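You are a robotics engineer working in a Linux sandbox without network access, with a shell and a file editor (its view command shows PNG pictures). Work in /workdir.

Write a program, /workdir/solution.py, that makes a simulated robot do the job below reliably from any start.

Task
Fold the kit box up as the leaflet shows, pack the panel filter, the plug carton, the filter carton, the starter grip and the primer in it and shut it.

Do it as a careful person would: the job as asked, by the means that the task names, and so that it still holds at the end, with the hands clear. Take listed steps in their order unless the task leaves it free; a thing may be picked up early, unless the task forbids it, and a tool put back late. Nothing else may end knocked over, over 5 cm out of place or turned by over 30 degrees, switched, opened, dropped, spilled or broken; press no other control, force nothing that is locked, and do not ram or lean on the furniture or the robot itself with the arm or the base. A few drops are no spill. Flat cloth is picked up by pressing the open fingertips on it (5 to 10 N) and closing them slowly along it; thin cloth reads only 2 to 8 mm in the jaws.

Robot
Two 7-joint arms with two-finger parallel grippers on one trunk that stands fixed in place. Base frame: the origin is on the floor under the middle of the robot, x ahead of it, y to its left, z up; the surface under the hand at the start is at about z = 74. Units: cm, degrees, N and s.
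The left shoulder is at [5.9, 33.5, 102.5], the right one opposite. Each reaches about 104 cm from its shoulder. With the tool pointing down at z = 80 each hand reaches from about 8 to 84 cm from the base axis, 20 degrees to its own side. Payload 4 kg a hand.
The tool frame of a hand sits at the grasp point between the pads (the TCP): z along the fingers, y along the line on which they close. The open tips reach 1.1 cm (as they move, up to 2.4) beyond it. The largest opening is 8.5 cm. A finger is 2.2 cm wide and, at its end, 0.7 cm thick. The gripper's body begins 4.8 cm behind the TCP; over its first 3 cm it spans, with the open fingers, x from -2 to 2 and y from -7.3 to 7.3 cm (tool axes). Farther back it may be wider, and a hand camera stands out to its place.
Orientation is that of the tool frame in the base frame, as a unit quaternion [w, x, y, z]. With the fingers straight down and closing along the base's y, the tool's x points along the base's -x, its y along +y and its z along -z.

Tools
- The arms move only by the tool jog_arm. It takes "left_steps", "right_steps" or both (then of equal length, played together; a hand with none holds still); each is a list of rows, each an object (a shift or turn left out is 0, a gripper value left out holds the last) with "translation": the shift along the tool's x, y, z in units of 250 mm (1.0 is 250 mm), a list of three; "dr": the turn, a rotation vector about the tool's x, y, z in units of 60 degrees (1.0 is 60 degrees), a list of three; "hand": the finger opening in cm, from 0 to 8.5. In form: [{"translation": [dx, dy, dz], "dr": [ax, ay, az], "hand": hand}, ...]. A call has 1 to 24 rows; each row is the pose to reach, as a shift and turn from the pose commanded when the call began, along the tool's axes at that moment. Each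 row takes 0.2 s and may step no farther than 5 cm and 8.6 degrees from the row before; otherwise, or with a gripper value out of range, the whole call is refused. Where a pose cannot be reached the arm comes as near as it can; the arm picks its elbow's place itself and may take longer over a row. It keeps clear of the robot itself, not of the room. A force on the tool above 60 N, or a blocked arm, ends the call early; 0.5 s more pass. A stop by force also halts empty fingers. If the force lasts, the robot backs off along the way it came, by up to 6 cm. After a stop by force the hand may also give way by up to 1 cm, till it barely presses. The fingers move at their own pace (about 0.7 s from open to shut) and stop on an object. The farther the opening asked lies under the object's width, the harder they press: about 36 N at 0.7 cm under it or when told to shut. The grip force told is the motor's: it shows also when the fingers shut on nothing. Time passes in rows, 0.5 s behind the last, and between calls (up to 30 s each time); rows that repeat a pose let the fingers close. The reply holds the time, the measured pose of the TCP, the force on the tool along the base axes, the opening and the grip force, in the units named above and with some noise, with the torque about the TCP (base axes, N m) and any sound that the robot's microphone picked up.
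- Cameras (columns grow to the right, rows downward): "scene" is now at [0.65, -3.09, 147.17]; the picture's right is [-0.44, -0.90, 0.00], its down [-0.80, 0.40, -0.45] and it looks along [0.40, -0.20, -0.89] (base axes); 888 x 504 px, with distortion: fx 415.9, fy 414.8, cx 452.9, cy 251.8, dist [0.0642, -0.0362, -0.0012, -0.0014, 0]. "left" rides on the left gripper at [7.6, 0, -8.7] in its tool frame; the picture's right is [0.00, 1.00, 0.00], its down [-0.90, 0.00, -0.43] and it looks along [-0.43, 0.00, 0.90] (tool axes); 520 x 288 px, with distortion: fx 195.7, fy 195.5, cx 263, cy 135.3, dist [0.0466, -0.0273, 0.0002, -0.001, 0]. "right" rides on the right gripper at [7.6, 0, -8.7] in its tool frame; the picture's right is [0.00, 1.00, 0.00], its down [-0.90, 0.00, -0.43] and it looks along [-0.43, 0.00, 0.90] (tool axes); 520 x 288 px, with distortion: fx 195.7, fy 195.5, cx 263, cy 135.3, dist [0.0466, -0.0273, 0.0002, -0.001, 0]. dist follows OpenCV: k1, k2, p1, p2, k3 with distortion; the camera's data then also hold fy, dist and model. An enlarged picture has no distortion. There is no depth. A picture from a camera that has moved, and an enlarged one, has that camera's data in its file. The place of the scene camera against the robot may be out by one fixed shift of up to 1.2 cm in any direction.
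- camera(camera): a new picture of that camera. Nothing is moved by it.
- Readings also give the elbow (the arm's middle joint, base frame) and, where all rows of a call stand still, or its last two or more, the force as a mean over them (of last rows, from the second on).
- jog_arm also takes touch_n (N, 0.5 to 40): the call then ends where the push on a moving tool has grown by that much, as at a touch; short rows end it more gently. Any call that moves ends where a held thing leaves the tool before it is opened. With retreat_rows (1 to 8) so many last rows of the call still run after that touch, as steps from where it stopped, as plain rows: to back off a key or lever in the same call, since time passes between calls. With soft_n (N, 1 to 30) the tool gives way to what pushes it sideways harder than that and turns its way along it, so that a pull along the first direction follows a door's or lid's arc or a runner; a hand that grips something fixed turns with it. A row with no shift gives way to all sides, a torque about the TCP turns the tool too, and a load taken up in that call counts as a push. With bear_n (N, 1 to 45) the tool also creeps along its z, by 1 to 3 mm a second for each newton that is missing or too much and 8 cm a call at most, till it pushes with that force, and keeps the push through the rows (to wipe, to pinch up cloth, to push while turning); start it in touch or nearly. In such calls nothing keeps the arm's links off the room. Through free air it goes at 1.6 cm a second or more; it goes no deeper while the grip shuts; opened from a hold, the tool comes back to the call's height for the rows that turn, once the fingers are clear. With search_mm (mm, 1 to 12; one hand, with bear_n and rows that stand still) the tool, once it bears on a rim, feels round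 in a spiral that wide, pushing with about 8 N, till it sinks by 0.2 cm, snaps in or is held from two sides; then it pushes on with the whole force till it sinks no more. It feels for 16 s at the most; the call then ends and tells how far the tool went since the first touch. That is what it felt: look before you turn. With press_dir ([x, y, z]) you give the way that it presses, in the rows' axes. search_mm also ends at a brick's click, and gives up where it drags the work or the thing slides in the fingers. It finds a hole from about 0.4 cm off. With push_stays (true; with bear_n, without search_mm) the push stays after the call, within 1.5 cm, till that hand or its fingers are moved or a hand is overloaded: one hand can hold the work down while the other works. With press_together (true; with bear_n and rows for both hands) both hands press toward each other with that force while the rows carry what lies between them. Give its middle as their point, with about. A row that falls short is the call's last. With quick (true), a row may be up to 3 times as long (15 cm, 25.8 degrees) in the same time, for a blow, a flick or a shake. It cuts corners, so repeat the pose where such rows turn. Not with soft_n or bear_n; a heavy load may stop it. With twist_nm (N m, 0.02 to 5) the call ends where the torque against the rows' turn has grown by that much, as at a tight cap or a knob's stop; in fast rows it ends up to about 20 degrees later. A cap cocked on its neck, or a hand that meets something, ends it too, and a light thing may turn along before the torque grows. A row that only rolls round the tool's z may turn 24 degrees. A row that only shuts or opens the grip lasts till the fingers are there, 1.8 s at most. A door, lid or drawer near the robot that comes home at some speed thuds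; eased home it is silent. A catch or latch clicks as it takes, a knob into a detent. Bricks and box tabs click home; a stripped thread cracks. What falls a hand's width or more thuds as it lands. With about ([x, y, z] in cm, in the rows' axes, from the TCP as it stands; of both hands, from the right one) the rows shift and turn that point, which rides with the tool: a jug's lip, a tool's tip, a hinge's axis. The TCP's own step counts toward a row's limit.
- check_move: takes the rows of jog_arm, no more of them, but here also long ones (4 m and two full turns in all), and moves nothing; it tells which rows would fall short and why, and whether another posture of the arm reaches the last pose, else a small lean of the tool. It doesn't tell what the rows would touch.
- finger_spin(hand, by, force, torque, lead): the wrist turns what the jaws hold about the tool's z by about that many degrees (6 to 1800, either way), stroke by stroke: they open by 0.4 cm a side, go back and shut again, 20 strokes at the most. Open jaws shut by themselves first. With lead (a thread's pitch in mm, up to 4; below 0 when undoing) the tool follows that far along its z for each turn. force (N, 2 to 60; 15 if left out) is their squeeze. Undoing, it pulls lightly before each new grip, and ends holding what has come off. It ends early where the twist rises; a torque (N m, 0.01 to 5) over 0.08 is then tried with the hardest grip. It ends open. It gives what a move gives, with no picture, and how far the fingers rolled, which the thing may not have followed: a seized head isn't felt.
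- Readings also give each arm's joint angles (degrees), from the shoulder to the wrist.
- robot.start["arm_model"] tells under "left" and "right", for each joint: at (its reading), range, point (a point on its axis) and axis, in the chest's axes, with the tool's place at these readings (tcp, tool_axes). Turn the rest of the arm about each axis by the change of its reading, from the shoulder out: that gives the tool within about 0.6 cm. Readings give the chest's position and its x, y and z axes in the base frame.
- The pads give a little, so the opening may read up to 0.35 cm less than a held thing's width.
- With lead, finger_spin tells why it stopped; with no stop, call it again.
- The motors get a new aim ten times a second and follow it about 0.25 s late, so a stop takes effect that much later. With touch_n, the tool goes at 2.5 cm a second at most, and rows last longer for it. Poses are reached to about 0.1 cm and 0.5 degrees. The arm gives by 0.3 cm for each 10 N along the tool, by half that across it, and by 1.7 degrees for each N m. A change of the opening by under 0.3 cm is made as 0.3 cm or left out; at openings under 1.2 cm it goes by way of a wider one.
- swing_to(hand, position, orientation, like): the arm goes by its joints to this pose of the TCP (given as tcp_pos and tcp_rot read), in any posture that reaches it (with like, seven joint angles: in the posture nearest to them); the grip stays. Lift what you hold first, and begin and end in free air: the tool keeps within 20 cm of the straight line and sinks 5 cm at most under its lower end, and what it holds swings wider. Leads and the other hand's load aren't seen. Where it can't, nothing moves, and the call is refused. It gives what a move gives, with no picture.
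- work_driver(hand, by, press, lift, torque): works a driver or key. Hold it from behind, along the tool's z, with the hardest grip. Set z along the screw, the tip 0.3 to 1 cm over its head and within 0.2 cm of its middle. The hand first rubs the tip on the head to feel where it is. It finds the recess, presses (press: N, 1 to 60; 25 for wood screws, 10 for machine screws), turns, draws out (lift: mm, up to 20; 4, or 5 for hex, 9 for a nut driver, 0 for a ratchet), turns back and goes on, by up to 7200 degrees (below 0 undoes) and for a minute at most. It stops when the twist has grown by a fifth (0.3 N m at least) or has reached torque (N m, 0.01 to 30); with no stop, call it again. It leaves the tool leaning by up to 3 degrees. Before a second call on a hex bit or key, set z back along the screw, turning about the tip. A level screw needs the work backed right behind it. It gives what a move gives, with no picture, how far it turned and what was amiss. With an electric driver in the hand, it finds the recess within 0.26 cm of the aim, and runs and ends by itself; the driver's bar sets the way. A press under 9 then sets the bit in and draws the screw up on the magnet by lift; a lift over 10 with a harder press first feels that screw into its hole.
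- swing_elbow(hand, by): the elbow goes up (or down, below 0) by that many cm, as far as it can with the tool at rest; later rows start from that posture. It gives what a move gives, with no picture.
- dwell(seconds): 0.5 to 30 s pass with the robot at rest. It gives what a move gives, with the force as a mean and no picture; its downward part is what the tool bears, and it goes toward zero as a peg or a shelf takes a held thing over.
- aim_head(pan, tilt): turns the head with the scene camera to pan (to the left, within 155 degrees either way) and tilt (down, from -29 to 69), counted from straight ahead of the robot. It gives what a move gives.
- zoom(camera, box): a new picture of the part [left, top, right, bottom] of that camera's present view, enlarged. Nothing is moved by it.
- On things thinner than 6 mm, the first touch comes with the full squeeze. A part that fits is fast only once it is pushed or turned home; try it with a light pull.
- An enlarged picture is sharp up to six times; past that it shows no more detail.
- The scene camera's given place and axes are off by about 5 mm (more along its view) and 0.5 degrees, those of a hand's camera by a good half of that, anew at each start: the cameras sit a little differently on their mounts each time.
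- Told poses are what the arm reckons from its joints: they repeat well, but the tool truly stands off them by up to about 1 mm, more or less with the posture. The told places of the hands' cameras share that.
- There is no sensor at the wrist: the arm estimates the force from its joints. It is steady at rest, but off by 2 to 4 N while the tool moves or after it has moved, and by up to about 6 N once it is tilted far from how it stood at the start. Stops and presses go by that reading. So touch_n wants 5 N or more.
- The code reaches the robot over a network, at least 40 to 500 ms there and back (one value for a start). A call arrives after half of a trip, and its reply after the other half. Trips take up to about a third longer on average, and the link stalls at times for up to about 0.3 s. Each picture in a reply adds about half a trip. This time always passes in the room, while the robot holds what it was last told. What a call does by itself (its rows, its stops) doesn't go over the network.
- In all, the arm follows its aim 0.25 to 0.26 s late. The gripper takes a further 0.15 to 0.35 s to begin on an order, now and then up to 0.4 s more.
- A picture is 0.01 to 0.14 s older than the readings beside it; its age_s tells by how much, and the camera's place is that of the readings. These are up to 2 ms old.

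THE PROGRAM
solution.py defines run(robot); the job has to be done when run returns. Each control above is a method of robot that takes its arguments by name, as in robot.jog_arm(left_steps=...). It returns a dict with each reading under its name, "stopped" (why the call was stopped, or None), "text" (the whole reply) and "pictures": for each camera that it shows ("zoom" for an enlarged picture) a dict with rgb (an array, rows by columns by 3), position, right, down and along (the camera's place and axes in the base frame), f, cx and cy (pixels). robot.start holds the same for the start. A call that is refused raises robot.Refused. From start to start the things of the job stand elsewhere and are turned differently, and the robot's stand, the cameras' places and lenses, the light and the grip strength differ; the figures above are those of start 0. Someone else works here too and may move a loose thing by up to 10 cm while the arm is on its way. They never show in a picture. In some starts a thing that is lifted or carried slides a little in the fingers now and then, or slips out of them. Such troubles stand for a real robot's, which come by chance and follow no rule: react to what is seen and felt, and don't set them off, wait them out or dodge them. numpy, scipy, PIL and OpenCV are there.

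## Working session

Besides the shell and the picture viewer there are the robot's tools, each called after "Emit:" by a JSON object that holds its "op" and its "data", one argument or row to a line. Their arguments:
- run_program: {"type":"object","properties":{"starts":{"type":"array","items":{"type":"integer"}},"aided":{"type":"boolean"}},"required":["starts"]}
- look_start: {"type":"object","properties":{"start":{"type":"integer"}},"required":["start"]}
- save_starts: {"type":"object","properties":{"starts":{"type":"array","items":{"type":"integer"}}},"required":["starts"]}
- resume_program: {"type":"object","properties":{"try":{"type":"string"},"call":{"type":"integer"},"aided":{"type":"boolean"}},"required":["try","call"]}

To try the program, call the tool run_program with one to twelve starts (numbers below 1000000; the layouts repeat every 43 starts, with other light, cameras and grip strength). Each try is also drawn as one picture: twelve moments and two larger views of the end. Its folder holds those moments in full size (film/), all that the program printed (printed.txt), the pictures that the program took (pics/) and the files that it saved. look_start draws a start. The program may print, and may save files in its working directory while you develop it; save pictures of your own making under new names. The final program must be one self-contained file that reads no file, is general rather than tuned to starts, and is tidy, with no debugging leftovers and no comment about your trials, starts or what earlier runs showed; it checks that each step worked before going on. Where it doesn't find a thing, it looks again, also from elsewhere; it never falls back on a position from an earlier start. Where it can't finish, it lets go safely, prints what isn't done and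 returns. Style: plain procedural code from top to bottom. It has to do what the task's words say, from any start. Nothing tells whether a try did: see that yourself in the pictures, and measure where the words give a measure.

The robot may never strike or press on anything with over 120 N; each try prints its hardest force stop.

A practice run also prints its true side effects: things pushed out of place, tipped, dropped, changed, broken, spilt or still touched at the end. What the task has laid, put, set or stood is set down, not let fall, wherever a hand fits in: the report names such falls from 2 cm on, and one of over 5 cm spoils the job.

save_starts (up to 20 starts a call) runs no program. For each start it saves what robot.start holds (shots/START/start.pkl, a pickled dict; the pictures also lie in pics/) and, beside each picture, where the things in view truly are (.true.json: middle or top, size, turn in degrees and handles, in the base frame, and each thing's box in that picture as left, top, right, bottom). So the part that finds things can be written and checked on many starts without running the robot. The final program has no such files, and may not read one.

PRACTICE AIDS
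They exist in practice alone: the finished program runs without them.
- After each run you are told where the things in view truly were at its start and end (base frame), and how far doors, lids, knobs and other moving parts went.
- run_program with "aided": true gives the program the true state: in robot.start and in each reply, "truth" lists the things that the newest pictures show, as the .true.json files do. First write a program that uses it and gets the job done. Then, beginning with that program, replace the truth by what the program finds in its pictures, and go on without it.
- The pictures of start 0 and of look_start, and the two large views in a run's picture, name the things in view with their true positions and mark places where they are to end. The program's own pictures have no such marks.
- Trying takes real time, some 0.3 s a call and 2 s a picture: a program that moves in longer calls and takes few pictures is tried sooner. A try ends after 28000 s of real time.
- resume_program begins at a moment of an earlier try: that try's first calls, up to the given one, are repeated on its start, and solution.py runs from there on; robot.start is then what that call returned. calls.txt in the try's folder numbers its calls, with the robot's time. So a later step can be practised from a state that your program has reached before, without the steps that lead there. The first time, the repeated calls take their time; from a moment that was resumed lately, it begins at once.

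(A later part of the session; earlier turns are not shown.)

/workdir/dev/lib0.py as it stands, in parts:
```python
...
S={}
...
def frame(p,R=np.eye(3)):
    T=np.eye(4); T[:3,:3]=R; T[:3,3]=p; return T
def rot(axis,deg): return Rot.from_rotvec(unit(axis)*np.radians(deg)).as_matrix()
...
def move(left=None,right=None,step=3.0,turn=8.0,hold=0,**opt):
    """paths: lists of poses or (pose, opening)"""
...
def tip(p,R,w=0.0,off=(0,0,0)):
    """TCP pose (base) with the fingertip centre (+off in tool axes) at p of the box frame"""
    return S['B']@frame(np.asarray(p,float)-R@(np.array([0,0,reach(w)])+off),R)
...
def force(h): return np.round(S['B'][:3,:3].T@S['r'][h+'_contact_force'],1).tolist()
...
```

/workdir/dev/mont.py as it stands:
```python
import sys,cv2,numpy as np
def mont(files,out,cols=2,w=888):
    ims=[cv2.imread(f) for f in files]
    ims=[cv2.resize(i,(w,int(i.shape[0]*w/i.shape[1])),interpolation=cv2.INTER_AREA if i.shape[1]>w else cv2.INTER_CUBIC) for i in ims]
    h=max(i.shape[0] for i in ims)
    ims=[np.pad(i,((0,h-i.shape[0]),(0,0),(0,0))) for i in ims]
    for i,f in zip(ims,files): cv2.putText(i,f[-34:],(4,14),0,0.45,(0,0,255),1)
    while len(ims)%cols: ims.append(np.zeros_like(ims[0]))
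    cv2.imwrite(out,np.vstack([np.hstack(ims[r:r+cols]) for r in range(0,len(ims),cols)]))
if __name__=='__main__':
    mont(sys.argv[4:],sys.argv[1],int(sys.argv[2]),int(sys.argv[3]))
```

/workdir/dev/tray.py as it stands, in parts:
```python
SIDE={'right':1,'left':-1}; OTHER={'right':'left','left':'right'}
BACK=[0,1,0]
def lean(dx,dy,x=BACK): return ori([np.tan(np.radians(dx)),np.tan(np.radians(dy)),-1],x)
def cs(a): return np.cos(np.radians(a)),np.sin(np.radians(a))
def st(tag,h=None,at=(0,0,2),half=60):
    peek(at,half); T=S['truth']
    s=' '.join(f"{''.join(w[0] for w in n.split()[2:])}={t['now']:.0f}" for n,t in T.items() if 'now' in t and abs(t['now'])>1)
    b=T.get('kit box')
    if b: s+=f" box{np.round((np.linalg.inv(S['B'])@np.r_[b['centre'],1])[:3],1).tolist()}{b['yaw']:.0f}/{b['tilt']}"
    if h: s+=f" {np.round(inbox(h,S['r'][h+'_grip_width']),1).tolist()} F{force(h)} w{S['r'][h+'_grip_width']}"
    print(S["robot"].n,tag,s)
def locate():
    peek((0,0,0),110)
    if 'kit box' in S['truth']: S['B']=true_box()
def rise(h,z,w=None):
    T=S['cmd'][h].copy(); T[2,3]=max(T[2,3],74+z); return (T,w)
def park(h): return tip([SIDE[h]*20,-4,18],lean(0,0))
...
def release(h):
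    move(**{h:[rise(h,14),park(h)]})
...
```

Emit:
{"op": "resume_program", "data": {
  "try": "021_start6",
  "call": 112,
  "aided": true
}}

```text
start 6: the program ran to its end; ended at 223 s after 13 calls; force stops 1, the hardest at 62 N; side effects: kit box front is still touched; kit box roll is still touched; kit box inner is still touched; picture: runs/022_start6/film.png
truly, at the start (base frame, cm): kit box middle [52.3, 0.2, 74.1], turned -94.0 degrees; panel filter middle [47.8, 22.6, 75.0], turned 95.0 degrees; kit box inside top [52.5, 0.2, 74.3], turned -94.0 degrees; plug carton middle [40.5, 37.8, 75.1], turned 4.0 degrees; filter carton middle [60.1, -32.9, 75.1], turned 4.0 degrees; starter grip middle [47.1, -21.7, 74.9], turned -60.0 degrees; primer middle [54.0, 28.0, 75.1], turned 152.0 degrees; kit box right side middle [51.4, -11.9, 74.1], turned to 0.0 degrees (shut 90.0, open 0.0); kit box right front ear middle [41.7, -11.1, 74.1], turned to -0.0 degrees (shut 90.0, open 0.0); kit box left front ear middle [43.5, 13.0, 74.1], turned to -0.0 degrees (shut 90.0, open 0.0); kit box right back ear middle [61.0, -12.6, 74.1], turned to 0.0 degrees (shut 90.0, open 0.0); kit box left side middle [53.2, 12.3, 74.1], turned to 0.0 degrees (shut 90.0, open 0.0); kit box left back ear middle [62.7, 11.6, 74.1], turned to 0.0 degrees (shut 90.0, open 0.0); kit box right lid wing middle [70.5, -12.2, 74.1], turned to 0.0 degrees (shut 90.0, open 0.0); kit box front wall middle [42.7, 0.9, 74.1], turned to -0.0 degrees (shut 90.0, open 0.0); kit box back wall middle [61.9, -0.5, 74.1], turned to -0.0 degrees (shut 90.0, open 0.0)
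truly, at the end (base frame, cm): kit box middle [52.0, 0.4, 74.2], turned -94.0 degrees; panel filter middle [47.8, 22.6, 75.0], turned 95.0 degrees; kit box inside top [52.2, 0.4, 74.3], turned -94.0 degrees; plug carton middle [40.5, 37.8, 75.1], turned 4.0 degrees; filter carton middle [60.1, -32.9, 75.1], turned 4.0 degrees; starter grip middle [47.1, -21.7, 74.9], turned -60.0 degrees; primer middle [54.0, 28.0, 75.1], turned 152.0 degrees; kit box wall top middle [45.2, 0.9, 79.0], turned to 91.7 degrees (shut 90.0, open 0.0); kit box inner wall middle [45.5, 0.8, 76.6], turned to 88.2 degrees (shut 90.0, open 0.0); kit box front wall middle [44.9, 0.9, 76.6], turned to 89.5 degrees (shut 90.0, open 0.0); kit box left front ear middle [45.6, 7.6, 76.6], turned to 89.6 degrees (shut 90.0, open 0.0); kit box right front ear middle [44.8, -5.9, 76.6], turned to 89.6 degrees (shut 90.0, open 0.0); kit box left side middle [52.7, 10.1, 76.6], turned to 89.5 degrees (shut 90.0, open 0.0); kit box right side middle [51.4, -9.2, 76.6], turned to 89.5 degrees (shut 90.0, open 0.0); kit box left back ear middle [59.7, 6.9, 76.6], turned to 81.7 degrees (shut 90.0, open 0.0); kit box right back ear middle [58.7, -7.0, 76.6], turned to 82.2 degrees (shut 90.0, open 0.0)
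truly, parts that move: kit box right side turns from 90 (shut) to 0 (open) degrees: 0 at the start, 0 to 151.5 on the way, 89.5 at the end; kit box right front ear turns from 90 (shut) to 0 (open) degrees: -0 at the start, -42.8 to 158.2 on the way, 89.6 at the end; kit box left front ear turns from 90 (shut) to 0 (open) degrees: -0 at the start, -44.1 to 155.8 on the way, 89.6 at the end; kit box right back ear turns from 90 (shut) to 0 (open) degrees: 0 at the start, -42.7 to 156.9 on the way, 82.2 at the end; kit box left side turns from 90 (shut) to 0 (open) degrees: 0 at the start, 0 to 151.9 on the way, 89.5 at the end; kit box left back ear turns from 90 (shut) to 0 (open) degrees: 0 at the start, -44.1 to 155.7 on the way, 81.7 at the end; kit box right lid wing turns from 90 (shut) to 0 (open) degrees: 0 at the start, 0 to 0 on the way, 0 at the end; kit box front wall turns from 90 (shut) to 0 (open) degrees: -0 at the start, -0 to 90.7 on the way, 89.5 at the end
   TXT 4.20 times; it has an f, cx and cy of its own
115 above wt=44 iw=124 fw=90 lfe=90 rfe=90 ls=87 rs=87 lbe=82 rbe=82 box[-0.0, 0.1, 0.2]-93/0 [-6.0, -7.0, 6.8] F[-1.1, 1.2, 0.1] w0.0
117 press wt=53 iw=122 fw=90 lfe=90 rfe=90 ls=88 rs=88 lbe=82 rbe=82 box[-0.0, 0.1, 0.1]-93/0 [-6.0, -6.9, 6.1] F[-2.7, -1.8, 8.7] w0.0
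 t=213 | l [-5.95, -6.87, 6.08] F[-2.7, -1.8, 8.7] w0.0 e0.48/0.1 | r [-0.16, -6.68, 2.91] F[0.8, -1.1, 9.2] w1.06 e0.76/0.4
   TXT stopped in row 6 (right hand): the held thing left the tool; the commanded pose is now the measured one
119 press wt=61 iw=117 fw=90 lfe=90 rfe=90 ls=88 rs=88 lbe=82 rbe=82 box[0.0, 0.0, 0.2]-94/0 [-6.0, -6.8, 6.0] F[-2.6, -0.7, 3.3] w0.0
 t=216 | l [-5.97, -6.78, 6.04] F[-2.6, -0.7, 3.3] w0.0 e0.00/0.0 | r [0.04, -6.74, 2.24] F[-0.7, -0.2, -1.9] w0.99 e0.16/0.3
   TXT heard: click, click
121 press wt=83 iw=98 fw=90 lfe=90 rfe=90 ls=89 rs=89 lbe=82 rbe=82 box[-0.0, 0.1, 0.1]-94/0 [-6.0, -6.6, 5.8] F[-6.9, -10.2, 36.8] w0.0
 t=219 | l [-5.96, -6.61, 5.78] F[-6.9, -10.2, 36.8] w0.0 e1.59/0.4 | r [0.04, -6.75, 2.19] F[-0.9, 1.5, -3.8] w0.95 e0.15/0.2
123 press wt=90 iw=90 fw=90 lfe=90 rfe=90 ls=89 rs=89 lbe=82 rbe=82 box[-0.0, 0.1, 0.1]-94/0 [-6.0, -6.6, 5.7] F[-8.6, -14.1, 49.2] w0.0
 t=221 | l [-5.97, -6.59, 5.69] F[-8.6, -14.1, 49.2] w0.0 e2.10/0.6 | r [0.05, -6.73, 2.19] F[-1.2, 2.4, -3.8] w0.95 e0.17/0.3
   TXT stopped in row 3 (left hand): the force on the tool passed its limit at 62 N (the readings are from after the stop); the commanded pose is now the measured one
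125 press wt=92 iw=88 fw=90 lfe=90 rfe=90 ls=90 rs=90 lbe=82 rbe=82 box[-0.0, 0.1, 0.2]-94/0 [-6.1, -6.4, 5.7] F[-4.4, -0.3, 5.3] w0.0
 t=223 | l [-6.1, -6.4, 5.74] F[-4.4, -0.3, 5.3] w0.0 e0.00/0.0 | r [-0.0, -6.72, 2.18] F[-0.9, -1.6, -1.2] w0.99 e0.17/0.2
```

```bash
cd /workdir
tail -3 runs/022*/calls.txt
cat >> dev/tray.py <<'E'
def press_at(h,x,y,depth=1.5,pre=(0,0),z0=10):
    s=SIDE[h]; R=lean(-s*32,0,[s,0,0])
    move(**{h:[(tip([x,y,z0],R),0),tip([x,y,1.5],R)]},hold=2)
    f0=np.array(force(h)); p=np.array([x,y,0.88])
    for d in (0.5,1.0,1.0):
        p[2]=0.88-d*depth
        move(**{h:[tip(p,R)]},step=0.6,hold=2)
        f=np.array(force(h))-f0
        p[:2]+=(f[:2]-np.array(pre)*d)/14
def fold_flat(h,o,u,W,R,top=165,push=0.75,wait=0,at=(0,18,0)):
    o=np.array([*o,0.]); u=np.array([*u,0.])
    f=lambda x,z: tip(o+u*(x+0.65)+[0,0,z],R)
    for k in range(3):
        move(**{h:[(f(W+0.55,6),0),f(W+0.55,1)]})
        move(**{h:[f(W+0.55,-0.15)]},step=0.6,hold=2); f0=np.array(force(h))@u
        move(**{h:[f(W-push,-0.15)]+[f(W*cs(a)[0]-push,0.94*W*cs(a)[1]) for a in (10,20,30,40)]},step=0.4,hold=2); st('lift',h,at)
        if np.array(force(h))@u-f0>3: break
    r=0.78*W; path=[f(0.44*W,0.67*W),f(0.23*W,0.71*W)]
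    for a in list(range(90,top,15))+[top]:
        c,n=cs(a); path.append(f(r*c+0.15*n,0.15+r*n-0.15*c))
    move(**{h:path},step=0.6,hold=1); st('over',h,at)
    if wait: S['robot'].dwell(seconds=wait)
    move(**{h:path[::-1]+[f(2,8)]},step=1.2); st('rest',None,at)
E
cat > dev/e2.py <<'E'
def shift_box(h,dx,dy,deg=0):
    B=S['B']@frame([dx,dy,0],rot([0,0,1],deg)); T=B@np.linalg.inv(S['B'])@S['cmd'][h]
    move(**{h:[T]},step=1.0,turn=4); S['B']=B
def main(robot):
    move(left=[rise('left',14),park('left')]); st('held')
    shift_box('right',0,-12); st('pulled','right')
    move(right=[(S['cmd']['right'],4)]); move(right=[rise('right',14,0),tip([20,0,18],lean(0,0))]); locate(); st('free')
    press_at('left',-2.5,20,pre=(-3,0)); fold_flat('right',(9.18,20),(1,0),4.1,lean(0,0),170)
    release('left'); release('right'); locate()
    press_at('right',2.5,20,pre=(3,0)); fold_flat('left',(-9.18,20),(-1,0),4.1,lean(0,0),170)
    release('right'); release('left'); locate(); st('end',None,(0,12,0),80)
E
./mk e2 22 123
```

```text
123 221.6 s zoom
124 223.0 s jog_arm
125 223.2 s zoom
/workdir/runs/022_start6
```

Emit:
{"op": "resume_program", "data": {
  "try": "022_start6",
  "call": 123,
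  "aided": true
}}

```text
start 6: the program ran to its end; ended at 303 s after 40 calls; force stops 0; side effects: none; picture: runs/023_start6/film.png
truly, at the start (base frame, cm): kit box middle [52.3, 0.2, 74.1], turned -94.0 degrees; panel filter middle [47.8, 22.6, 75.0], turned 95.0 degrees; kit box inside top [52.5, 0.2, 74.3], turned -94.0 degrees; plug carton middle [40.5, 37.8, 75.1], turned 4.0 degrees; filter carton middle [60.1, -32.9, 75.1], turned 4.0 degrees; starter grip middle [47.1, -21.7, 74.9], turned -60.0 degrees; primer middle [54.0, 28.0, 75.1], turned 152.0 degrees; kit box right side middle [51.4, -11.9, 74.1], turned to 0.0 degrees (shut 90.0, open 0.0); kit box right front ear middle [41.7, -11.1, 74.1], turned to -0.0 degrees (shut 90.0, open 0.0); kit box left front ear middle [43.5, 13.0, 74.1], turned to -0.0 degrees (shut 90.0, open 0.0); kit box right back ear middle [61.0, -12.6, 74.1], turned to 0.0 degrees (shut 90.0, open 0.0); kit box left side middle [53.2, 12.3, 74.1], turned to 0.0 degrees (shut 90.0, open 0.0); kit box left back ear middle [62.7, 11.6, 74.1], turned to 0.0 degrees (shut 90.0, open 0.0); kit box right lid wing middle [70.5, -12.2, 74.1], turned to 0.0 degrees (shut 90.0, open 0.0); kit box front wall middle [42.7, 0.9, 74.1], turned to -0.0 degrees (shut 90.0, open 0.0); kit box back wall middle [61.9, -0.5, 74.1], turned to -0.0 degrees (shut 90.0, open 0.0)
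truly, at the end (base frame, cm): kit box middle [39.1, 1.3, 74.2], turned -95.0 degrees; panel filter middle [47.8, 22.6, 75.0], turned 95.0 degrees; kit box inside top [39.3, 1.3, 74.3], turned -95.0 degrees; plug carton middle [40.5, 37.8, 75.1], turned 4.0 degrees; starter grip middle [47.1, -21.7, 74.9], turned -60.0 degrees; primer middle [54.0, 28.0, 75.1], turned 152.0 degrees; kit box right side middle [38.3, -8.3, 76.6], turned to 89.3 degrees (shut 90.0, open 0.0); kit box left side middle [40.0, 11.0, 76.6], turned to 89.3 degrees (shut 90.0, open 0.0); kit box right front ear middle [31.7, -4.8, 76.6], turned to 89.6 degrees (shut 90.0, open 0.0); kit box right back ear middle [45.7, -6.2, 76.6], turned to 82.0 degrees (shut 90.0, open 0.0); kit box left back ear middle [46.9, 7.6, 76.6], turned to 81.5 degrees (shut 90.0, open 0.0); kit box wall top middle [32.3, 1.9, 79.1], turned to 86.1 degrees (shut 90.0, open 0.0); kit box inner wall middle [32.7, 1.9, 76.7], turned to 93.0 degrees (shut 90.0, open 0.0); kit box front wall middle [32.0, 2.0, 76.6], turned to 89.4 degrees (shut 90.0, open 0.0); kit box right lid wing middle [57.2, -10.0, 75.9], turned to 72.6 degrees (shut 90.0, open 0.0); kit box left lid wing middle [58.9, 8.9, 76.0], turned to 88.2 degrees (shut 90.0, open 0.0)
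truly, parts that move: kit box right side turns from 90 (shut) to 0 (open) degrees: 0 at the start, 0 to 89.4 on the way, 89.3 at the end; kit box right front ear turns from 90 (shut) to 0 (open) degrees: -0 at the start, -0 to 90.2 on the way, 89.6 at the end; kit box left front ear turns from 90 (shut) to 0 (open) degrees: -0 at the start, -0 to 89.6 on the way, 89.6 at the end; kit box right back ear turns from 90 (shut) to 0 (open) degrees: 0 at the start, 0 to 82.3 on the way, 82 at the end; kit box left side turns from 90 (shut) to 0 (open) degrees: 0 at the start, 0 to 89.4 on the way, 89.3 at the end; kit box left back ear turns from 90 (shut) to 0 (open) degrees: 0 at the start, 0 to 81.7 on the way, 81.5 at the end; kit box right lid wing turns from 90 (shut) to 0 (open) degrees: 0 at the start, 0 to 163.4 on the way, 72.6 at the end; kit box front wall turns from 90 (shut) to 0 (open) degrees: -0 at the start, -0 to 90.6 on the way, 89.4 at the end
   TXT 7.19 times; it has an f, cx and cy of its own
126 held wt=90 iw=90 fw=89 rfe=90 ls=89 rs=89 rbe=82 lbe=82 box[-0.0, 0.1, 0.2]-94/0
128 pulled wt=87 iw=93 fw=90 lfe=90 rfe=90 ls=89 rs=89 rbe=82 lbe=82 box[0.0, 0.2, 0.2]-94/0 [0.1, -6.7, 2.1] F[0.0, 0.8, -2.2] w0.95
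132 free rs=89 lbe=82 ls=89 rfe=90 rbe=82 wt=86 lfe=90 iw=93 box[0.0, 0.0, 0.2]-94/0
140 lift rlw=37 lbe=82 rbe=82 rs=89 ls=89 box[0.1, 0.1, 0.2]-94/0 [13.0, 20.1, 2.5] F[8.8, -2.4, -2.6] w0.0
142 over rlw=163 rbe=82 lbe=82 rs=89 ls=89 box[0.1, 0.1, 0.2]-94/0 [6.7, 20.2, 1.2] F[-0.2, -0.8, 1.0] w0.0
144 rest rlw=73 lbe=82 rbe=82 ls=89 rs=89 box[0.1, 0.1, 0.2]-94/0
155 lift llw=33 rlw=73 rbe=82 lbe=82 ls=89 rs=89 box[0.2, -0.1, 0.2]-95/0 [-13.0, 20.1, 2.3] F[-11.3, -0.2, 0.4] w0.0
157 over llw=165 rlw=73 lbe=82 rbe=82 ls=89 rs=89 box[0.2, 0.0, 0.2]-95/0 [-6.7, 20.1, 1.0] F[-1.1, 0.7, 4.5] w0.0
159 rest rlw=73 llw=88 rbe=82 lbe=82 rs=89 ls=89 box[0.2, 0.0, 0.2]-95/0
163 end rs=89 ls=89 rfe=90 rbe=82 lbe=82 wt=86 iw=93 fw=89 rlw=73 box[-0.0, 0.0, 0.2]-95/0
```

```bash
cd /workdir; ls runs/023*/pics | grep png | tr '\n' ' '; python3 dev/mont.py tmp/m1.png 2 800 $(ls runs/023*/pics/*zoom.png | sed -n '4,6p;12p')
```

```text
153_zoom.png 155_scene.png 156_zoom.png 158_zoom.png 161_zoom.png 162_zoom.png 172_zoom.png 174_zoom.png 176_zoom.png 180_zoom.png 189_zoom.png 191_zoom.png 193_zoom.png 197_zoom.png 198_zoom.png 
```

View /workdir/tmp/m1.png

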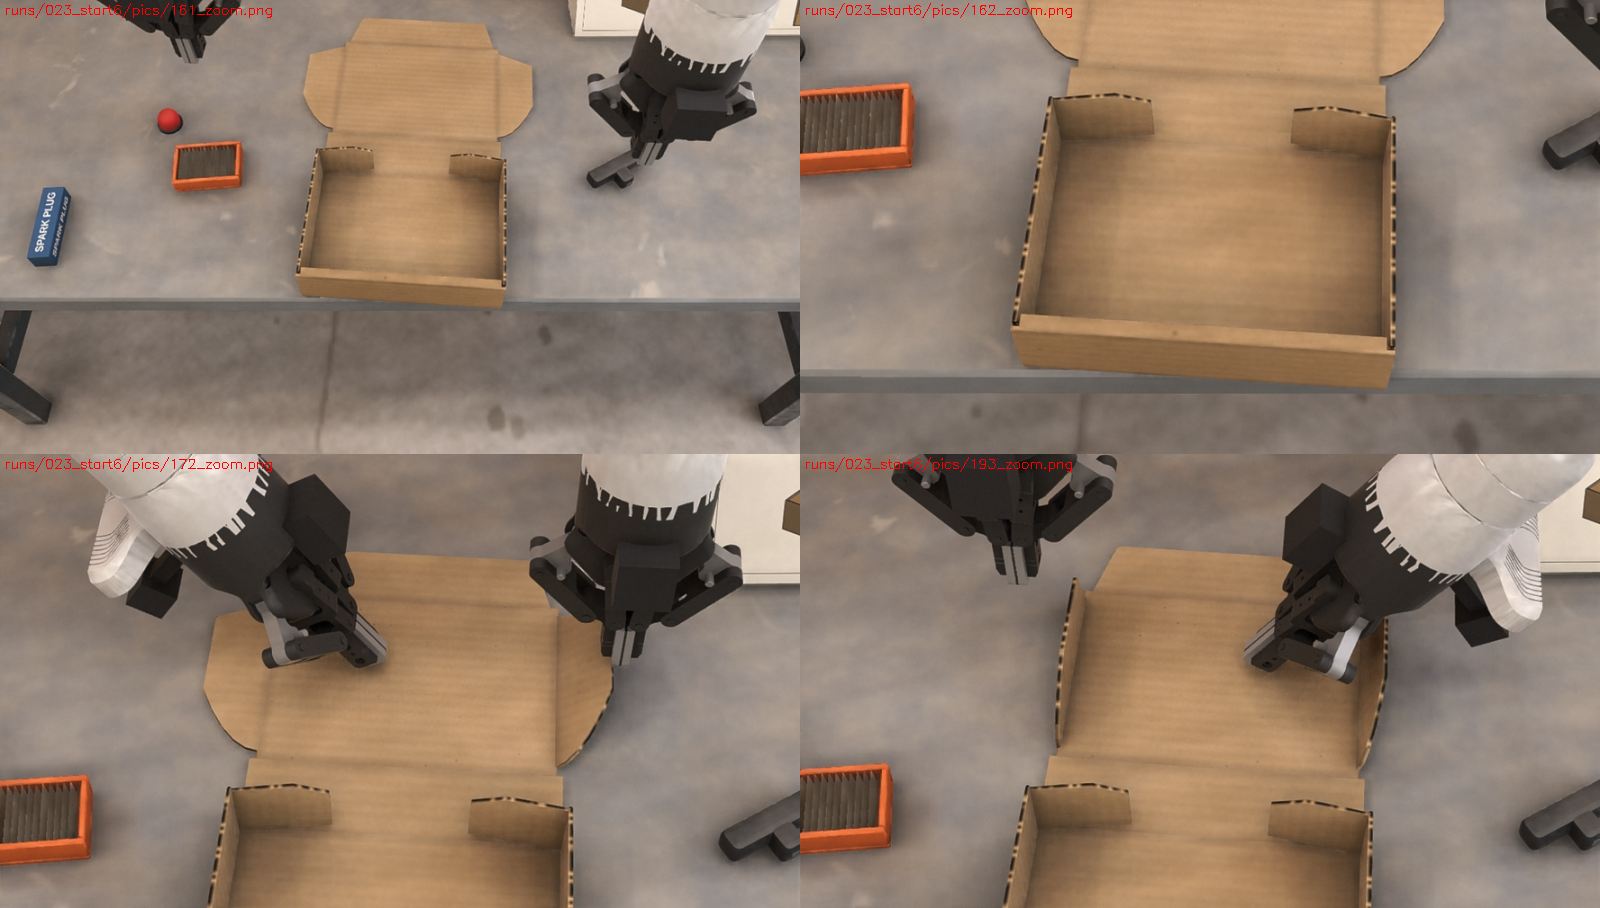

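```bash
cd /workdir
cat > dev/e2.py <<'E'
def refold(h,o,u,W,R,top=170,at=(0,18,0),wait=0):
    o=np.array([*o,0.]); u=np.array([*u,0.])
    f=lambda x,z: tip(o+u*(x+0.65)+[0,0,z],R)
    r=0.78*W; path=[f(2.5,8),f(2.5,3.0),f(0.23*W,0.75*W)]
    for a in list(range(90,top,15))+[top]:
        c,n=cs(a); path.append(f(r*c+0.15*n,0.15+r*n-0.15*c))
    move(**{h:path},step=1.0,hold=1); st('over',h,at)
    move(**{h:path[:4:-1]},step=1.0); st('120',h,at)
    move(**{h:path[4::-1]},step=1.0); st('rest',h,at)
def about_back(a):
    return S['B']@frame([0,7.15,0.15],rot([1,0,0],a))@frame([0,-7.15,-0.15])@np.linalg.inv(S['B'])
def main(robot):
    press_at('left',-2.5,20); refold('right',(9.18,20),(1,0),4.1,lean(0,0),172)
    release('left'); release('right'); locate()
    press_at('right',3,-1,1.2)
    h='left'; T=tip([-9.18,18.5,1.5],lean(0,-25))
    move(left=[(T@frame([0,0,-6]),3),(T,3)]); move(left=[(T,0)],hold=1); st('pinch',h,(0,15,3))
    for a in (10,30,60,90):
        move(left=[about_back(b)@T for b in range(a-(10 if a==10 else 20 if a==30 else 30)+5,a+1,5)],step=1.5,hold=1); st(f'a{a}',h,(0,10,6),70)
E
./mk e2 23 163
```

```text
/workdir/runs/023_start6
```

Emit:
{"op": "resume_program", "data": {
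  "try": "023_start6",
  "call": 163,
  "aided": true
}}

```text
start 6: the program ran to its end; ended at 361 s after 30 calls; force stops 0; side effects: kit box is still touched; kit box left dust is still touched; picture: runs/024_start6/film.png
truly, at the start (base frame, cm): kit box middle [52.3, 0.2, 74.1], turned -94.0 degrees; panel filter middle [47.8, 22.6, 75.0], turned 95.0 degrees; kit box inside top [52.5, 0.2, 74.3], turned -94.0 degrees; plug carton middle [40.5, 37.8, 75.1], turned 4.0 degrees; filter carton middle [60.1, -32.9, 75.1], turned 4.0 degrees; starter grip middle [47.1, -21.7, 74.9], turned -60.0 degrees; primer middle [54.0, 28.0, 75.1], turned 152.0 degrees; kit box right side middle [51.4, -11.9, 74.1], turned to 0.0 degrees (shut 90.0, open 0.0); kit box right front ear middle [41.7, -11.1, 74.1], turned to -0.0 degrees (shut 90.0, open 0.0); kit box left front ear middle [43.5, 13.0, 74.1], turned to -0.0 degrees (shut 90.0, open 0.0); kit box right back ear middle [61.0, -12.6, 74.1], turned to 0.0 degrees (shut 90.0, open 0.0); kit box left side middle [53.2, 12.3, 74.1], turned to 0.0 degrees (shut 90.0, open 0.0); kit box left back ear middle [62.7, 11.6, 74.1], turned to 0.0 degrees (shut 90.0, open 0.0); kit box right lid wing middle [70.5, -12.2, 74.1], turned to 0.0 degrees (shut 90.0, open 0.0); kit box front wall middle [42.7, 0.9, 74.1], turned to -0.0 degrees (shut 90.0, open 0.0); kit box back wall middle [61.9, -0.5, 74.1], turned to -0.0 degrees (shut 90.0, open 0.0)
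truly, at the end (base frame, cm): kit box middle [39.0, 1.2, 74.1], turned -96.0 degrees; panel filter middle [47.8, 22.6, 75.0], turned 95.0 degrees; kit box inside top [39.2, 1.1, 74.3], turned -96.0 degrees; plug carton middle [40.5, 37.8, 75.1], turned 4.0 degrees; kit box left lid wing middle [47.9, 9.5, 85.3], turned to 89.0 degrees (shut 90.0, open 0.0); kit box right side middle [38.0, -8.5, 76.6], turned to 88.9 degrees (shut 90.0, open 0.0); kit box inner wall middle [32.6, 1.8, 76.7], turned to 93.1 degrees (shut 90.0, open 0.0); kit box front wall middle [31.8, 1.9, 76.6], turned to 89.4 degrees (shut 90.0, open 0.0); kit box wall top middle [32.2, 1.9, 79.1], turned to 86.1 degrees (shut 90.0, open 0.0); kit box right back ear middle [45.2, -6.5, 76.6], turned to 86.9 degrees (shut 90.0, open 0.0); kit box back wall middle [47.4, 0.3, 76.2], turned to 57.6 degrees (shut 90.0, open 0.0); kit box left back ear middle [46.6, 7.4, 76.6], turned to 86.9 degrees (shut 90.0, open 0.0); kit box lid middle [48.8, 0.1, 85.0], turned to 31.6 degrees (shut 90.0, open 0.0); kit box left side middle [40.0, 10.8, 76.6], turned to 88.9 degrees (shut 90.0, open 0.0); kit box lid flap middle [48.9, 0.1, 93.6], turned to 0.2 degrees (shut 90.0, open 0.0); kit box right lid wing middle [46.1, -8.7, 85.3], turned to 93.4 degrees (shut 90.0, open 0.0)
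truly, parts that move: kit box right side turns from 90 (shut) to 0 (open) degrees: 0 at the start, 0 to 89.4 on the way, 88.9 at the end; kit box right front ear turns from 90 (shut) to 0 (open) degrees: -0 at the start, -0 to 89.6 on the way, 89.6 at the end; kit box left front ear turns from 90 (shut) to 0 (open) degrees: -0 at the start, -0 to -0 on the way, -0 at the end; kit box right back ear turns from 90 (shut) to 0 (open) degrees: 0 at the start, 0 to 86.9 on the way, 86.9 at the end; kit box left side turns from 90 (shut) to 0 (open) degrees: 0 at the start, 0 to 89.4 on the way, 88.9 at the end; kit box left back ear turns from 90 (shut) to 0 (open) degrees: 0 at the start, 0 to 86.9 on the way, 86.9 at the end; kit box right lid wing turns from 90 (shut) to 0 (open) degrees: 0 at the start, 0 to 165.7 on the way, 93.4 at the end; kit box front wall turns from 90 (shut) to 0 (open) degrees: -0 at the start, -0 to 90.5 on the way, 89.4 at the end
   TXT 3.15 times; it has an f, cx and cy of its own
171 over rlw=166 llw=88 rbe=82 lbe=82 rs=89 ls=89 box[-0.0, 0.1, 0.2]-95/0 [6.6, 20.1, 1.0] F[0.1, -0.2, 1.9] w0.0
173 120 rlw=119 llw=88 lbe=82 rbe=82 rs=89 ls=89 box[-0.0, 0.1, 0.2]-95/0 [8.4, 20.1, 3.1] F[0.7, 1.6, -1.5] w0.0
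175 rest llw=88 rlw=93 lbe=82 rbe=82 ls=89 rs=89 box[-0.0, 0.1, 0.2]-95/0 [12.4, 20.0, 8.2] F[-1.3, 0.6, -1.7] w0.0
   TXT left hand out of reach, approached as far as the arm can: row 11 (row 11: joint 6 at its end (1 is at the shoulder); short by 0.4 cm and 0.0 degrees)
185 pinch llw=90 rs=89 fw=89 wt=86 rbe=82 lbe=82 box[0.0, 0.0, 0.1]-95/0 [-9.2, 19.3, 3.4] F[-1.2, 7.2, 28.8] w0.27
187 a10 llw=91 rs=89 fw=89 wt=86 rbe=82 l=4 lbe=82 box[0.1, -0.2, 0.1]-94/0 [-9.4, 18.8, 3.8] F[-1.4, 9.2, 4.8] w0.3
189 a30 llw=90 rs=89 fw=89 wt=86 rbe=82 l=11 bw=13 lbe=82 box[0.1, -0.2, 0.1]-94/0 [-9.4, 16.9, 7.1] F[-3.4, 9.1, 0.5] w0.3
191 a60 llw=90 rs=89 fw=89 wt=86 rbe=85 l=17 bw=38 lbe=84 box[0.1, -0.2, 0.1]-94/0 [-9.3, 12.1, 11.0] F[-6.1, 8.6, 4.8] w0.3
   TXT left hand out of reach, approached as far as the arm can: row 6 (row 6: joint 4 at its end (1 is at the shoulder); short by 1.0 cm and 4.0 degrees)
193 a90 llw=89 rs=89 fw=89 wt=86 rbe=87 bw=58 lbe=87 l=32 ls=89 box[0.2, 0.0, 0.1]-96/0 [-8.9, 6.6, 11.6] F[1.8, 2.6, -1.1] w0.3
```

```bash
cd /workdir
cat > dev/e2.py <<'E'
def chain(bw,ld,r=13.26):
    return np.array([7.15,0.15])+4.9*np.array(cs(bw))+r*np.array(cs(bw+ld))
def main(robot):
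    move(right=[tip([10,18,12],lean(0,0))]); move(right=[tip([1,26,12],lean(0,0,[1,0,0]))])
    fold_flat('right',(1,25.31),(0,1),4.14,lean(0,0,[1,0,0]),178,wait=20)
    release('left'); press_at('left',-3,-1,1.2); locate()
    h='right'
    def g(a,w):
        b=max(0,a-10)*0.75; R=lean(0,b,[1,0,0]); y,z=chain(a,0)+1.6*np.array([-cs(b)[1],cs(b)[0]])
        return (tip([1,y,z],R),w)
    T=g(0,0)[0]
    move(right=[(T@frame([0,0,-6]),4),(T,4)]); move(right=[(T,0)],hold=1); st('pinch',h,(0,15,3))
    move(right=[g(a,0) for a in range(5,61,5)],step=1.5,hold=1); st('60',h,(0,10,6),70)
    move(right=[g(a,0) for a in range(65,93,5)],step=1.5,hold=1); st('90',h,(0,10,6),70)
    move(right=[g(a,0) for a in range(85,44,-5)],step=1.5,hold=1)
    T=S['cmd'][h]; move(right=[(T,4)]); move(right=[T@frame([0,0,-6])]); st('free',h,(0,10,6),70)
E
./mk e2 24 175
```

```text
/workdir/runs/024_start6
```

Emit:
{"op": "resume_program", "data": {
  "try": "024_start6",
  "call": 175,
  "aided": true
}}

```text
start 6: the program ran to its end; ended at 422 s after 38 calls; force stops 0; side effects: kit box is still touched; picture: runs/025_start6/film.png
truly, at the start (base frame, cm): kit box middle [52.3, 0.2, 74.1], turned -94.0 degrees; panel filter middle [47.8, 22.6, 75.0], turned 95.0 degrees; kit box inside top [52.5, 0.2, 74.3], turned -94.0 degrees; plug carton middle [40.5, 37.8, 75.1], turned 4.0 degrees; filter carton middle [60.1, -32.9, 75.1], turned 4.0 degrees; starter grip middle [47.1, -21.7, 74.9], turned -60.0 degrees; primer middle [54.0, 28.0, 75.1], turned 152.0 degrees; kit box right side middle [51.4, -11.9, 74.1], turned to 0.0 degrees (shut 90.0, open 0.0); kit box right front ear middle [41.7, -11.1, 74.1], turned to -0.0 degrees (shut 90.0, open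 0.0); kit box left front ear middle [43.5, 13.0, 74.1], turned to -0.0 degrees (shut 90.0, open 0.0); kit box right back ear middle [61.0, -12.6, 74.1], turned to 0.0 degrees (shut 90.0, open 0.0); kit box left side middle [53.2, 12.3, 74.1], turned to 0.0 degrees (shut 90.0, open 0.0); kit box left back ear middle [62.7, 11.6, 74.1], turned to 0.0 degrees (shut 90.0, open 0.0); kit box right lid wing middle [70.5, -12.2, 74.1], turned to 0.0 degrees (shut 90.0, open 0.0); kit box front wall middle [42.7, 0.9, 74.1], turned to -0.0 degrees (shut 90.0, open 0.0); kit box back wall middle [61.9, -0.5, 74.1], turned to -0.0 degrees (shut 90.0, open 0.0)
truly, at the end (base frame, cm): kit box middle [38.9, 1.6, 74.1], turned -95.0 degrees; panel filter middle [47.8, 22.6, 75.0], turned 95.0 degrees; kit box inside top [39.0, 1.6, 74.3], turned -95.0 degrees; plug carton middle [40.5, 37.8, 75.1], turned 4.0 degrees; filter carton middle [60.1, -32.9, 75.1], turned 4.0 degrees; starter grip middle [47.1, -21.7, 74.9], turned -60.0 degrees; primer middle [54.0, 28.0, 75.1], turned 152.0 degrees; kit box left side middle [39.8, 11.3, 76.6], turned to 89.3 degrees (shut 90.0, open 0.0); kit box inner wall middle [32.4, 2.2, 76.7], turned to 93.1 degrees (shut 90.0, open 0.0); kit box front wall middle [31.7, 2.3, 76.6], turned to 89.4 degrees (shut 90.0, open 0.0); kit box wall top middle [32.0, 2.3, 79.1], turned to 86.0 degrees (shut 90.0, open 0.0); kit box left back ear middle [46.7, 7.9, 76.6], turned to 81.4 degrees (shut 90.0, open 0.0); kit box back wall middle [48.5, 0.7, 74.1], turned to 0.0 degrees (shut 90.0, open 0.0); kit box right front ear middle [31.4, -4.5, 76.6], turned to 89.6 degrees (shut 90.0, open 0.0); kit box right back ear middle [45.4, -6.0, 76.6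], turned to 82.0 degrees (shut 90.0, open 0.0); kit box right side middle [38.0, -8.0, 76.6], turned to 89.3 degrees (shut 90.0, open 0.0)
truly, parts that move: kit box right side turns from 90 (shut) to 0 (open) degrees: 0 at the start, 0 to 89.3 on the way, 89.3 at the end; kit box right front ear turns from 90 (shut) to 0 (open) degrees: -0 at the start, -0 to 89.6 on the way, 89.6 at the end; kit box left front ear turns from 90 (shut) to 0 (open) degrees: -0 at the start, -0 to -0 on the way, -0 at the end; kit box right back ear turns from 90 (shut) to 0 (open) degrees: 0 at the start, 0 to 82 on the way, 82 at the end; kit box left side turns from 90 (shut) to 0 (open) degrees: 0 at the start, 0 to 89.3 on the way, 89.3 at the end; kit box left back ear turns from 90 (shut) to 0 (open) degrees: 0 at the start, 0 to 81.5 on the way, 81.4 at the end; kit box right lid wing turns from 90 (shut) to 0 (open) degrees: 0 at the start, 0 to 165.7 on the way, 93.4 at the end; kit box front wall turns from 90 (shut) to 0 (open) degrees: -0 at the start, -0 to 89.4 on the way, 89.4 at the end
   TXT 4.20 times; it has an f, cx and cy of its own
182 lift lf=3 llw=88 rlw=93 lbe=82 rbe=82 ls=89 rs=89 box[-0.2, -0.0, 0.2]-96/0 [1.0, 28.4, 2.7] F[-0.9, 0.2, -1.2] w0.0
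186 lift lf=4 llw=88 rlw=93 lbe=82 rbe=82 ls=89 rs=89 box[-0.2, -0.1, 0.2]-96/0 [1.1, 28.4, 2.7] F[-1.5, -0.6, -2.9] w0.0
190 lift lf=4 llw=88 rlw=93 lbe=82 rbe=82 ls=89 rs=89 box[-0.2, -0.1, 0.2]-96/0 [1.0, 28.5, 2.7] F[-0.7, -0.1, -2.2] w0.0
192 over lf=4 llw=88 rlw=93 lbe=82 rbe=82 ls=89 rs=89 box[-0.2, -0.1, 0.2]-96/0 [1.1, 22.9, 0.6] F[-2.2, 3.4, -2.1] w0.0
195 rest llw=88 lf=4 rlw=93 lbe=82 rbe=82 ls=89 rs=89 box[-0.2, -0.1, 0.2]-96/0
204 pinch lf=4 ls=89 iw=93 fw=89 wt=86 lbe=82 rlw=93 box[0.0, -0.0, 0.1]-95/0 [1.0, 25.4, 1.9] F[-1.0, 0.5, -1.0] w0.0
207 60 ls=89 iw=93 fw=89 wt=86 lbe=81 rbe=82 rs=89 box[0.0, -0.0, 0.1]-95/0 [1.0, 15.3, 17.2] F[-0.2, -0.7, -3.1] w0.0
   TXT right hand out of reach, approached as far as the arm can: row 11 (row 11: the arm would meet the robot's body; short by 0.8 cm and 2.0 degrees)
209 90 ls=89 iw=93 fw=89 wt=86 lbe=81 rbe=82 rs=89 box[0.0, -0.0, 0.1]-95/0 [1.0, 7.3, 19.1] F[-1.2, -2.5, -4.8] w0.0
213 free ls=89 iw=93 fw=89 wt=86 lbe=81 rbe=82 rs=89 box[0.0, -0.0, 0.1]-95/0 [1.1, 16.5, 19.9] F[-1.0, -0.4, -3.1] w3.99
```

```bash
cd /workdir
sed -i 's/178,wait=20)/178,push=1.3,wait=20)/; s/b=max(0,a-10)\*0.75/b=max(0,a-10)*0.65/' dev/e2.py; ./mk e2 24 175
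```

```text
/workdir/runs/024_start6
```

Emit:
{"op": "resume_program", "data": {
  "try": "024_start6",
  "call": 175,
  "aided": true
}}

```text
start 6: the program ran to its end; ended at 408 s after 30 calls; force stops 0; side effects: kit box is still touched; picture: runs/026_start6/film.png
truly, at the start (base frame, cm): kit box middle [52.3, 0.2, 74.1], turned -94.0 degrees; panel filter middle [47.8, 22.6, 75.0], turned 95.0 degrees; kit box inside top [52.5, 0.2, 74.3], turned -94.0 degrees; plug carton middle [40.5, 37.8, 75.1], turned 4.0 degrees; filter carton middle [60.1, -32.9, 75.1], turned 4.0 degrees; starter grip middle [47.1, -21.7, 74.9], turned -60.0 degrees; primer middle [54.0, 28.0, 75.1], turned 152.0 degrees; kit box right side middle [51.4, -11.9, 74.1], turned to 0.0 degrees (shut 90.0, open 0.0); kit box right front ear middle [41.7, -11.1, 74.1], turned to -0.0 degrees (shut 90.0, open 0.0); kit box left front ear middle [43.5, 13.0, 74.1], turned to -0.0 degrees (shut 90.0, open 0.0); kit box right back ear middle [61.0, -12.6, 74.1], turned to 0.0 degrees (shut 90.0, open 0.0); kit box left side middle [53.2, 12.3, 74.1], turned to 0.0 degrees (shut 90.0, open 0.0); kit box left back ear middle [62.7, 11.6, 74.1], turned to 0.0 degrees (shut 90.0, open 0.0); kit box right lid wing middle [70.5, -12.2, 74.1], turned to 0.0 degrees (shut 90.0, open 0.0); kit box front wall middle [42.7, 0.9, 74.1], turned to -0.0 degrees (shut 90.0, open 0.0); kit box back wall middle [61.9, -0.5, 74.1], turned to -0.0 degrees (shut 90.0, open 0.0)
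truly, at the end (base frame, cm): kit box middle [38.8, 1.8, 74.1], turned -96.0 degrees; panel filter middle [47.8, 22.6, 75.0], turned 95.0 degrees; kit box inside top [38.9, 1.8, 74.3], turned -96.0 degrees; plug carton middle [40.5, 37.8, 75.1], turned 4.0 degrees; filter carton middle [60.1, -32.9, 75.1], turned 4.0 degrees; starter grip middle [47.1, -21.7, 74.9], turned -60.0 degrees; kit box left side middle [39.8, 11.4, 76.6], turned to 89.3 degrees (shut 90.0, open 0.0); kit box inner wall middle [32.3, 2.5, 76.7], turned to 93.1 degrees (shut 90.0, open 0.0); kit box front wall middle [31.6, 2.5, 76.6], turned to 89.4 degrees (shut 90.0, open 0.0); kit box wall top middle [31.9, 2.5, 79.1], turned to 86.0 degrees (shut 90.0, open 0.0); kit box left back ear middle [46.7, 7.9, 76.6], turned to 81.4 degrees (shut 90.0, open 0.0); kit box back wall middle [48.3, 0.8, 74.1], turned to 0.0 degrees (shut 90.0, open 0.0); kit box right front ear middle [31.3, -4.2, 76.6], turned to 89.6 degrees (shut 90.0, open 0.0); kit box right back ear middle [45.2, -5.9, 76.6], turned to 82.0 degrees (shut 90.0, open 0.0); kit box right side middle [37.8, -7.8, 76.6], turned to 89.3 degrees (shut 90.0, open 0.0); kit box lid middle [57.4, -0.2, 74.2], turned to -0.0 degrees (shut 90.0, open 0.0)
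truly, parts that move: kit box right side turns from 90 (shut) to 0 (open) degrees: 0 at the start, 0 to 89.3 on the way, 89.3 at the end; kit box right front ear turns from 90 (shut) to 0 (open) degrees: -0 at the start, -0 to 89.6 on the way, 89.6 at the end; kit box left front ear turns from 90 (shut) to 0 (open) degrees: -0 at the start, -0 to -0 on the way, -0 at the end; kit box right back ear turns from 90 (shut) to 0 (open) degrees: 0 at the start, 0 to 82 on the way, 82 at the end; kit box left side turns from 90 (shut) to 0 (open) degrees: 0 at the start, 0 to 89.3 on the way, 89.3 at the end; kit box left back ear turns from 90 (shut) to 0 (open) degrees: 0 at the start, 0 to 81.5 on the way, 81.4 at the end; kit box right lid wing turns from 90 (shut) to 0 (open) degrees: 0 at the start, 0 to 93.4 on the way, 93.4 at the end; kit box front wall turns from 90 (shut) to 0 (open) degrees: -0 at the start, -0 to 89.4 on the way, 89.4 at the end
   TXT 4.20 times; it has an f, cx and cy of its own
182 lift lf=43 llw=88 rlw=93 lbe=82 rbe=82 ls=89 rs=89 box[-0.4, -0.2, 0.2]-96/0 [1.2, 28.4, 2.9] F[0.4, 7.0, -0.3] w0.0
184 over lf=18 llw=88 rlw=93 lbe=82 rbe=82 ls=89 rs=89 box[-0.4, -0.2, 0.2]-96/0 [1.0, 22.8, 0.6] F[-1.2, 1.6, -0.9] w0.0
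187 rest llw=88 lf=18 rlw=93 lbe=82 rbe=82 ls=89 rs=89 box[-0.4, -0.2, 0.2]-96/0
196 pinch lf=18 ls=89 iw=93 fw=89 wt=86 lbe=82 rlw=93 box[0.0, 0.0, 0.1]-96/0 [1.0, 25.4, 1.9] F[-1.9, 1.2, -1.6] w0.0
199 60 ls=89 iw=93 fw=89 wt=86 lbe=82 rbe=82 rs=89 rlw=93 box[0.0, 0.0, 0.1]-96/0 [1.1, 15.4, 17.3] F[-1.3, -1.2, -3.4] w0.0
201 90 ls=89 iw=93 fw=89 wt=86 lbe=82 rbe=82 rs=89 box[0.0, 0.0, 0.1]-96/0 [1.0, 5.9, 19.3] F[-2.6, 0.4, -3.9] w0.0
205 free ls=89 iw=93 fw=89 wt=86 lbe=81 rbe=82 rs=89 box[0.0, 0.0, 0.1]-96/0 [1.0, 17.0, 20.3] F[-0.4, -0.5, -1.5] w3.99
```

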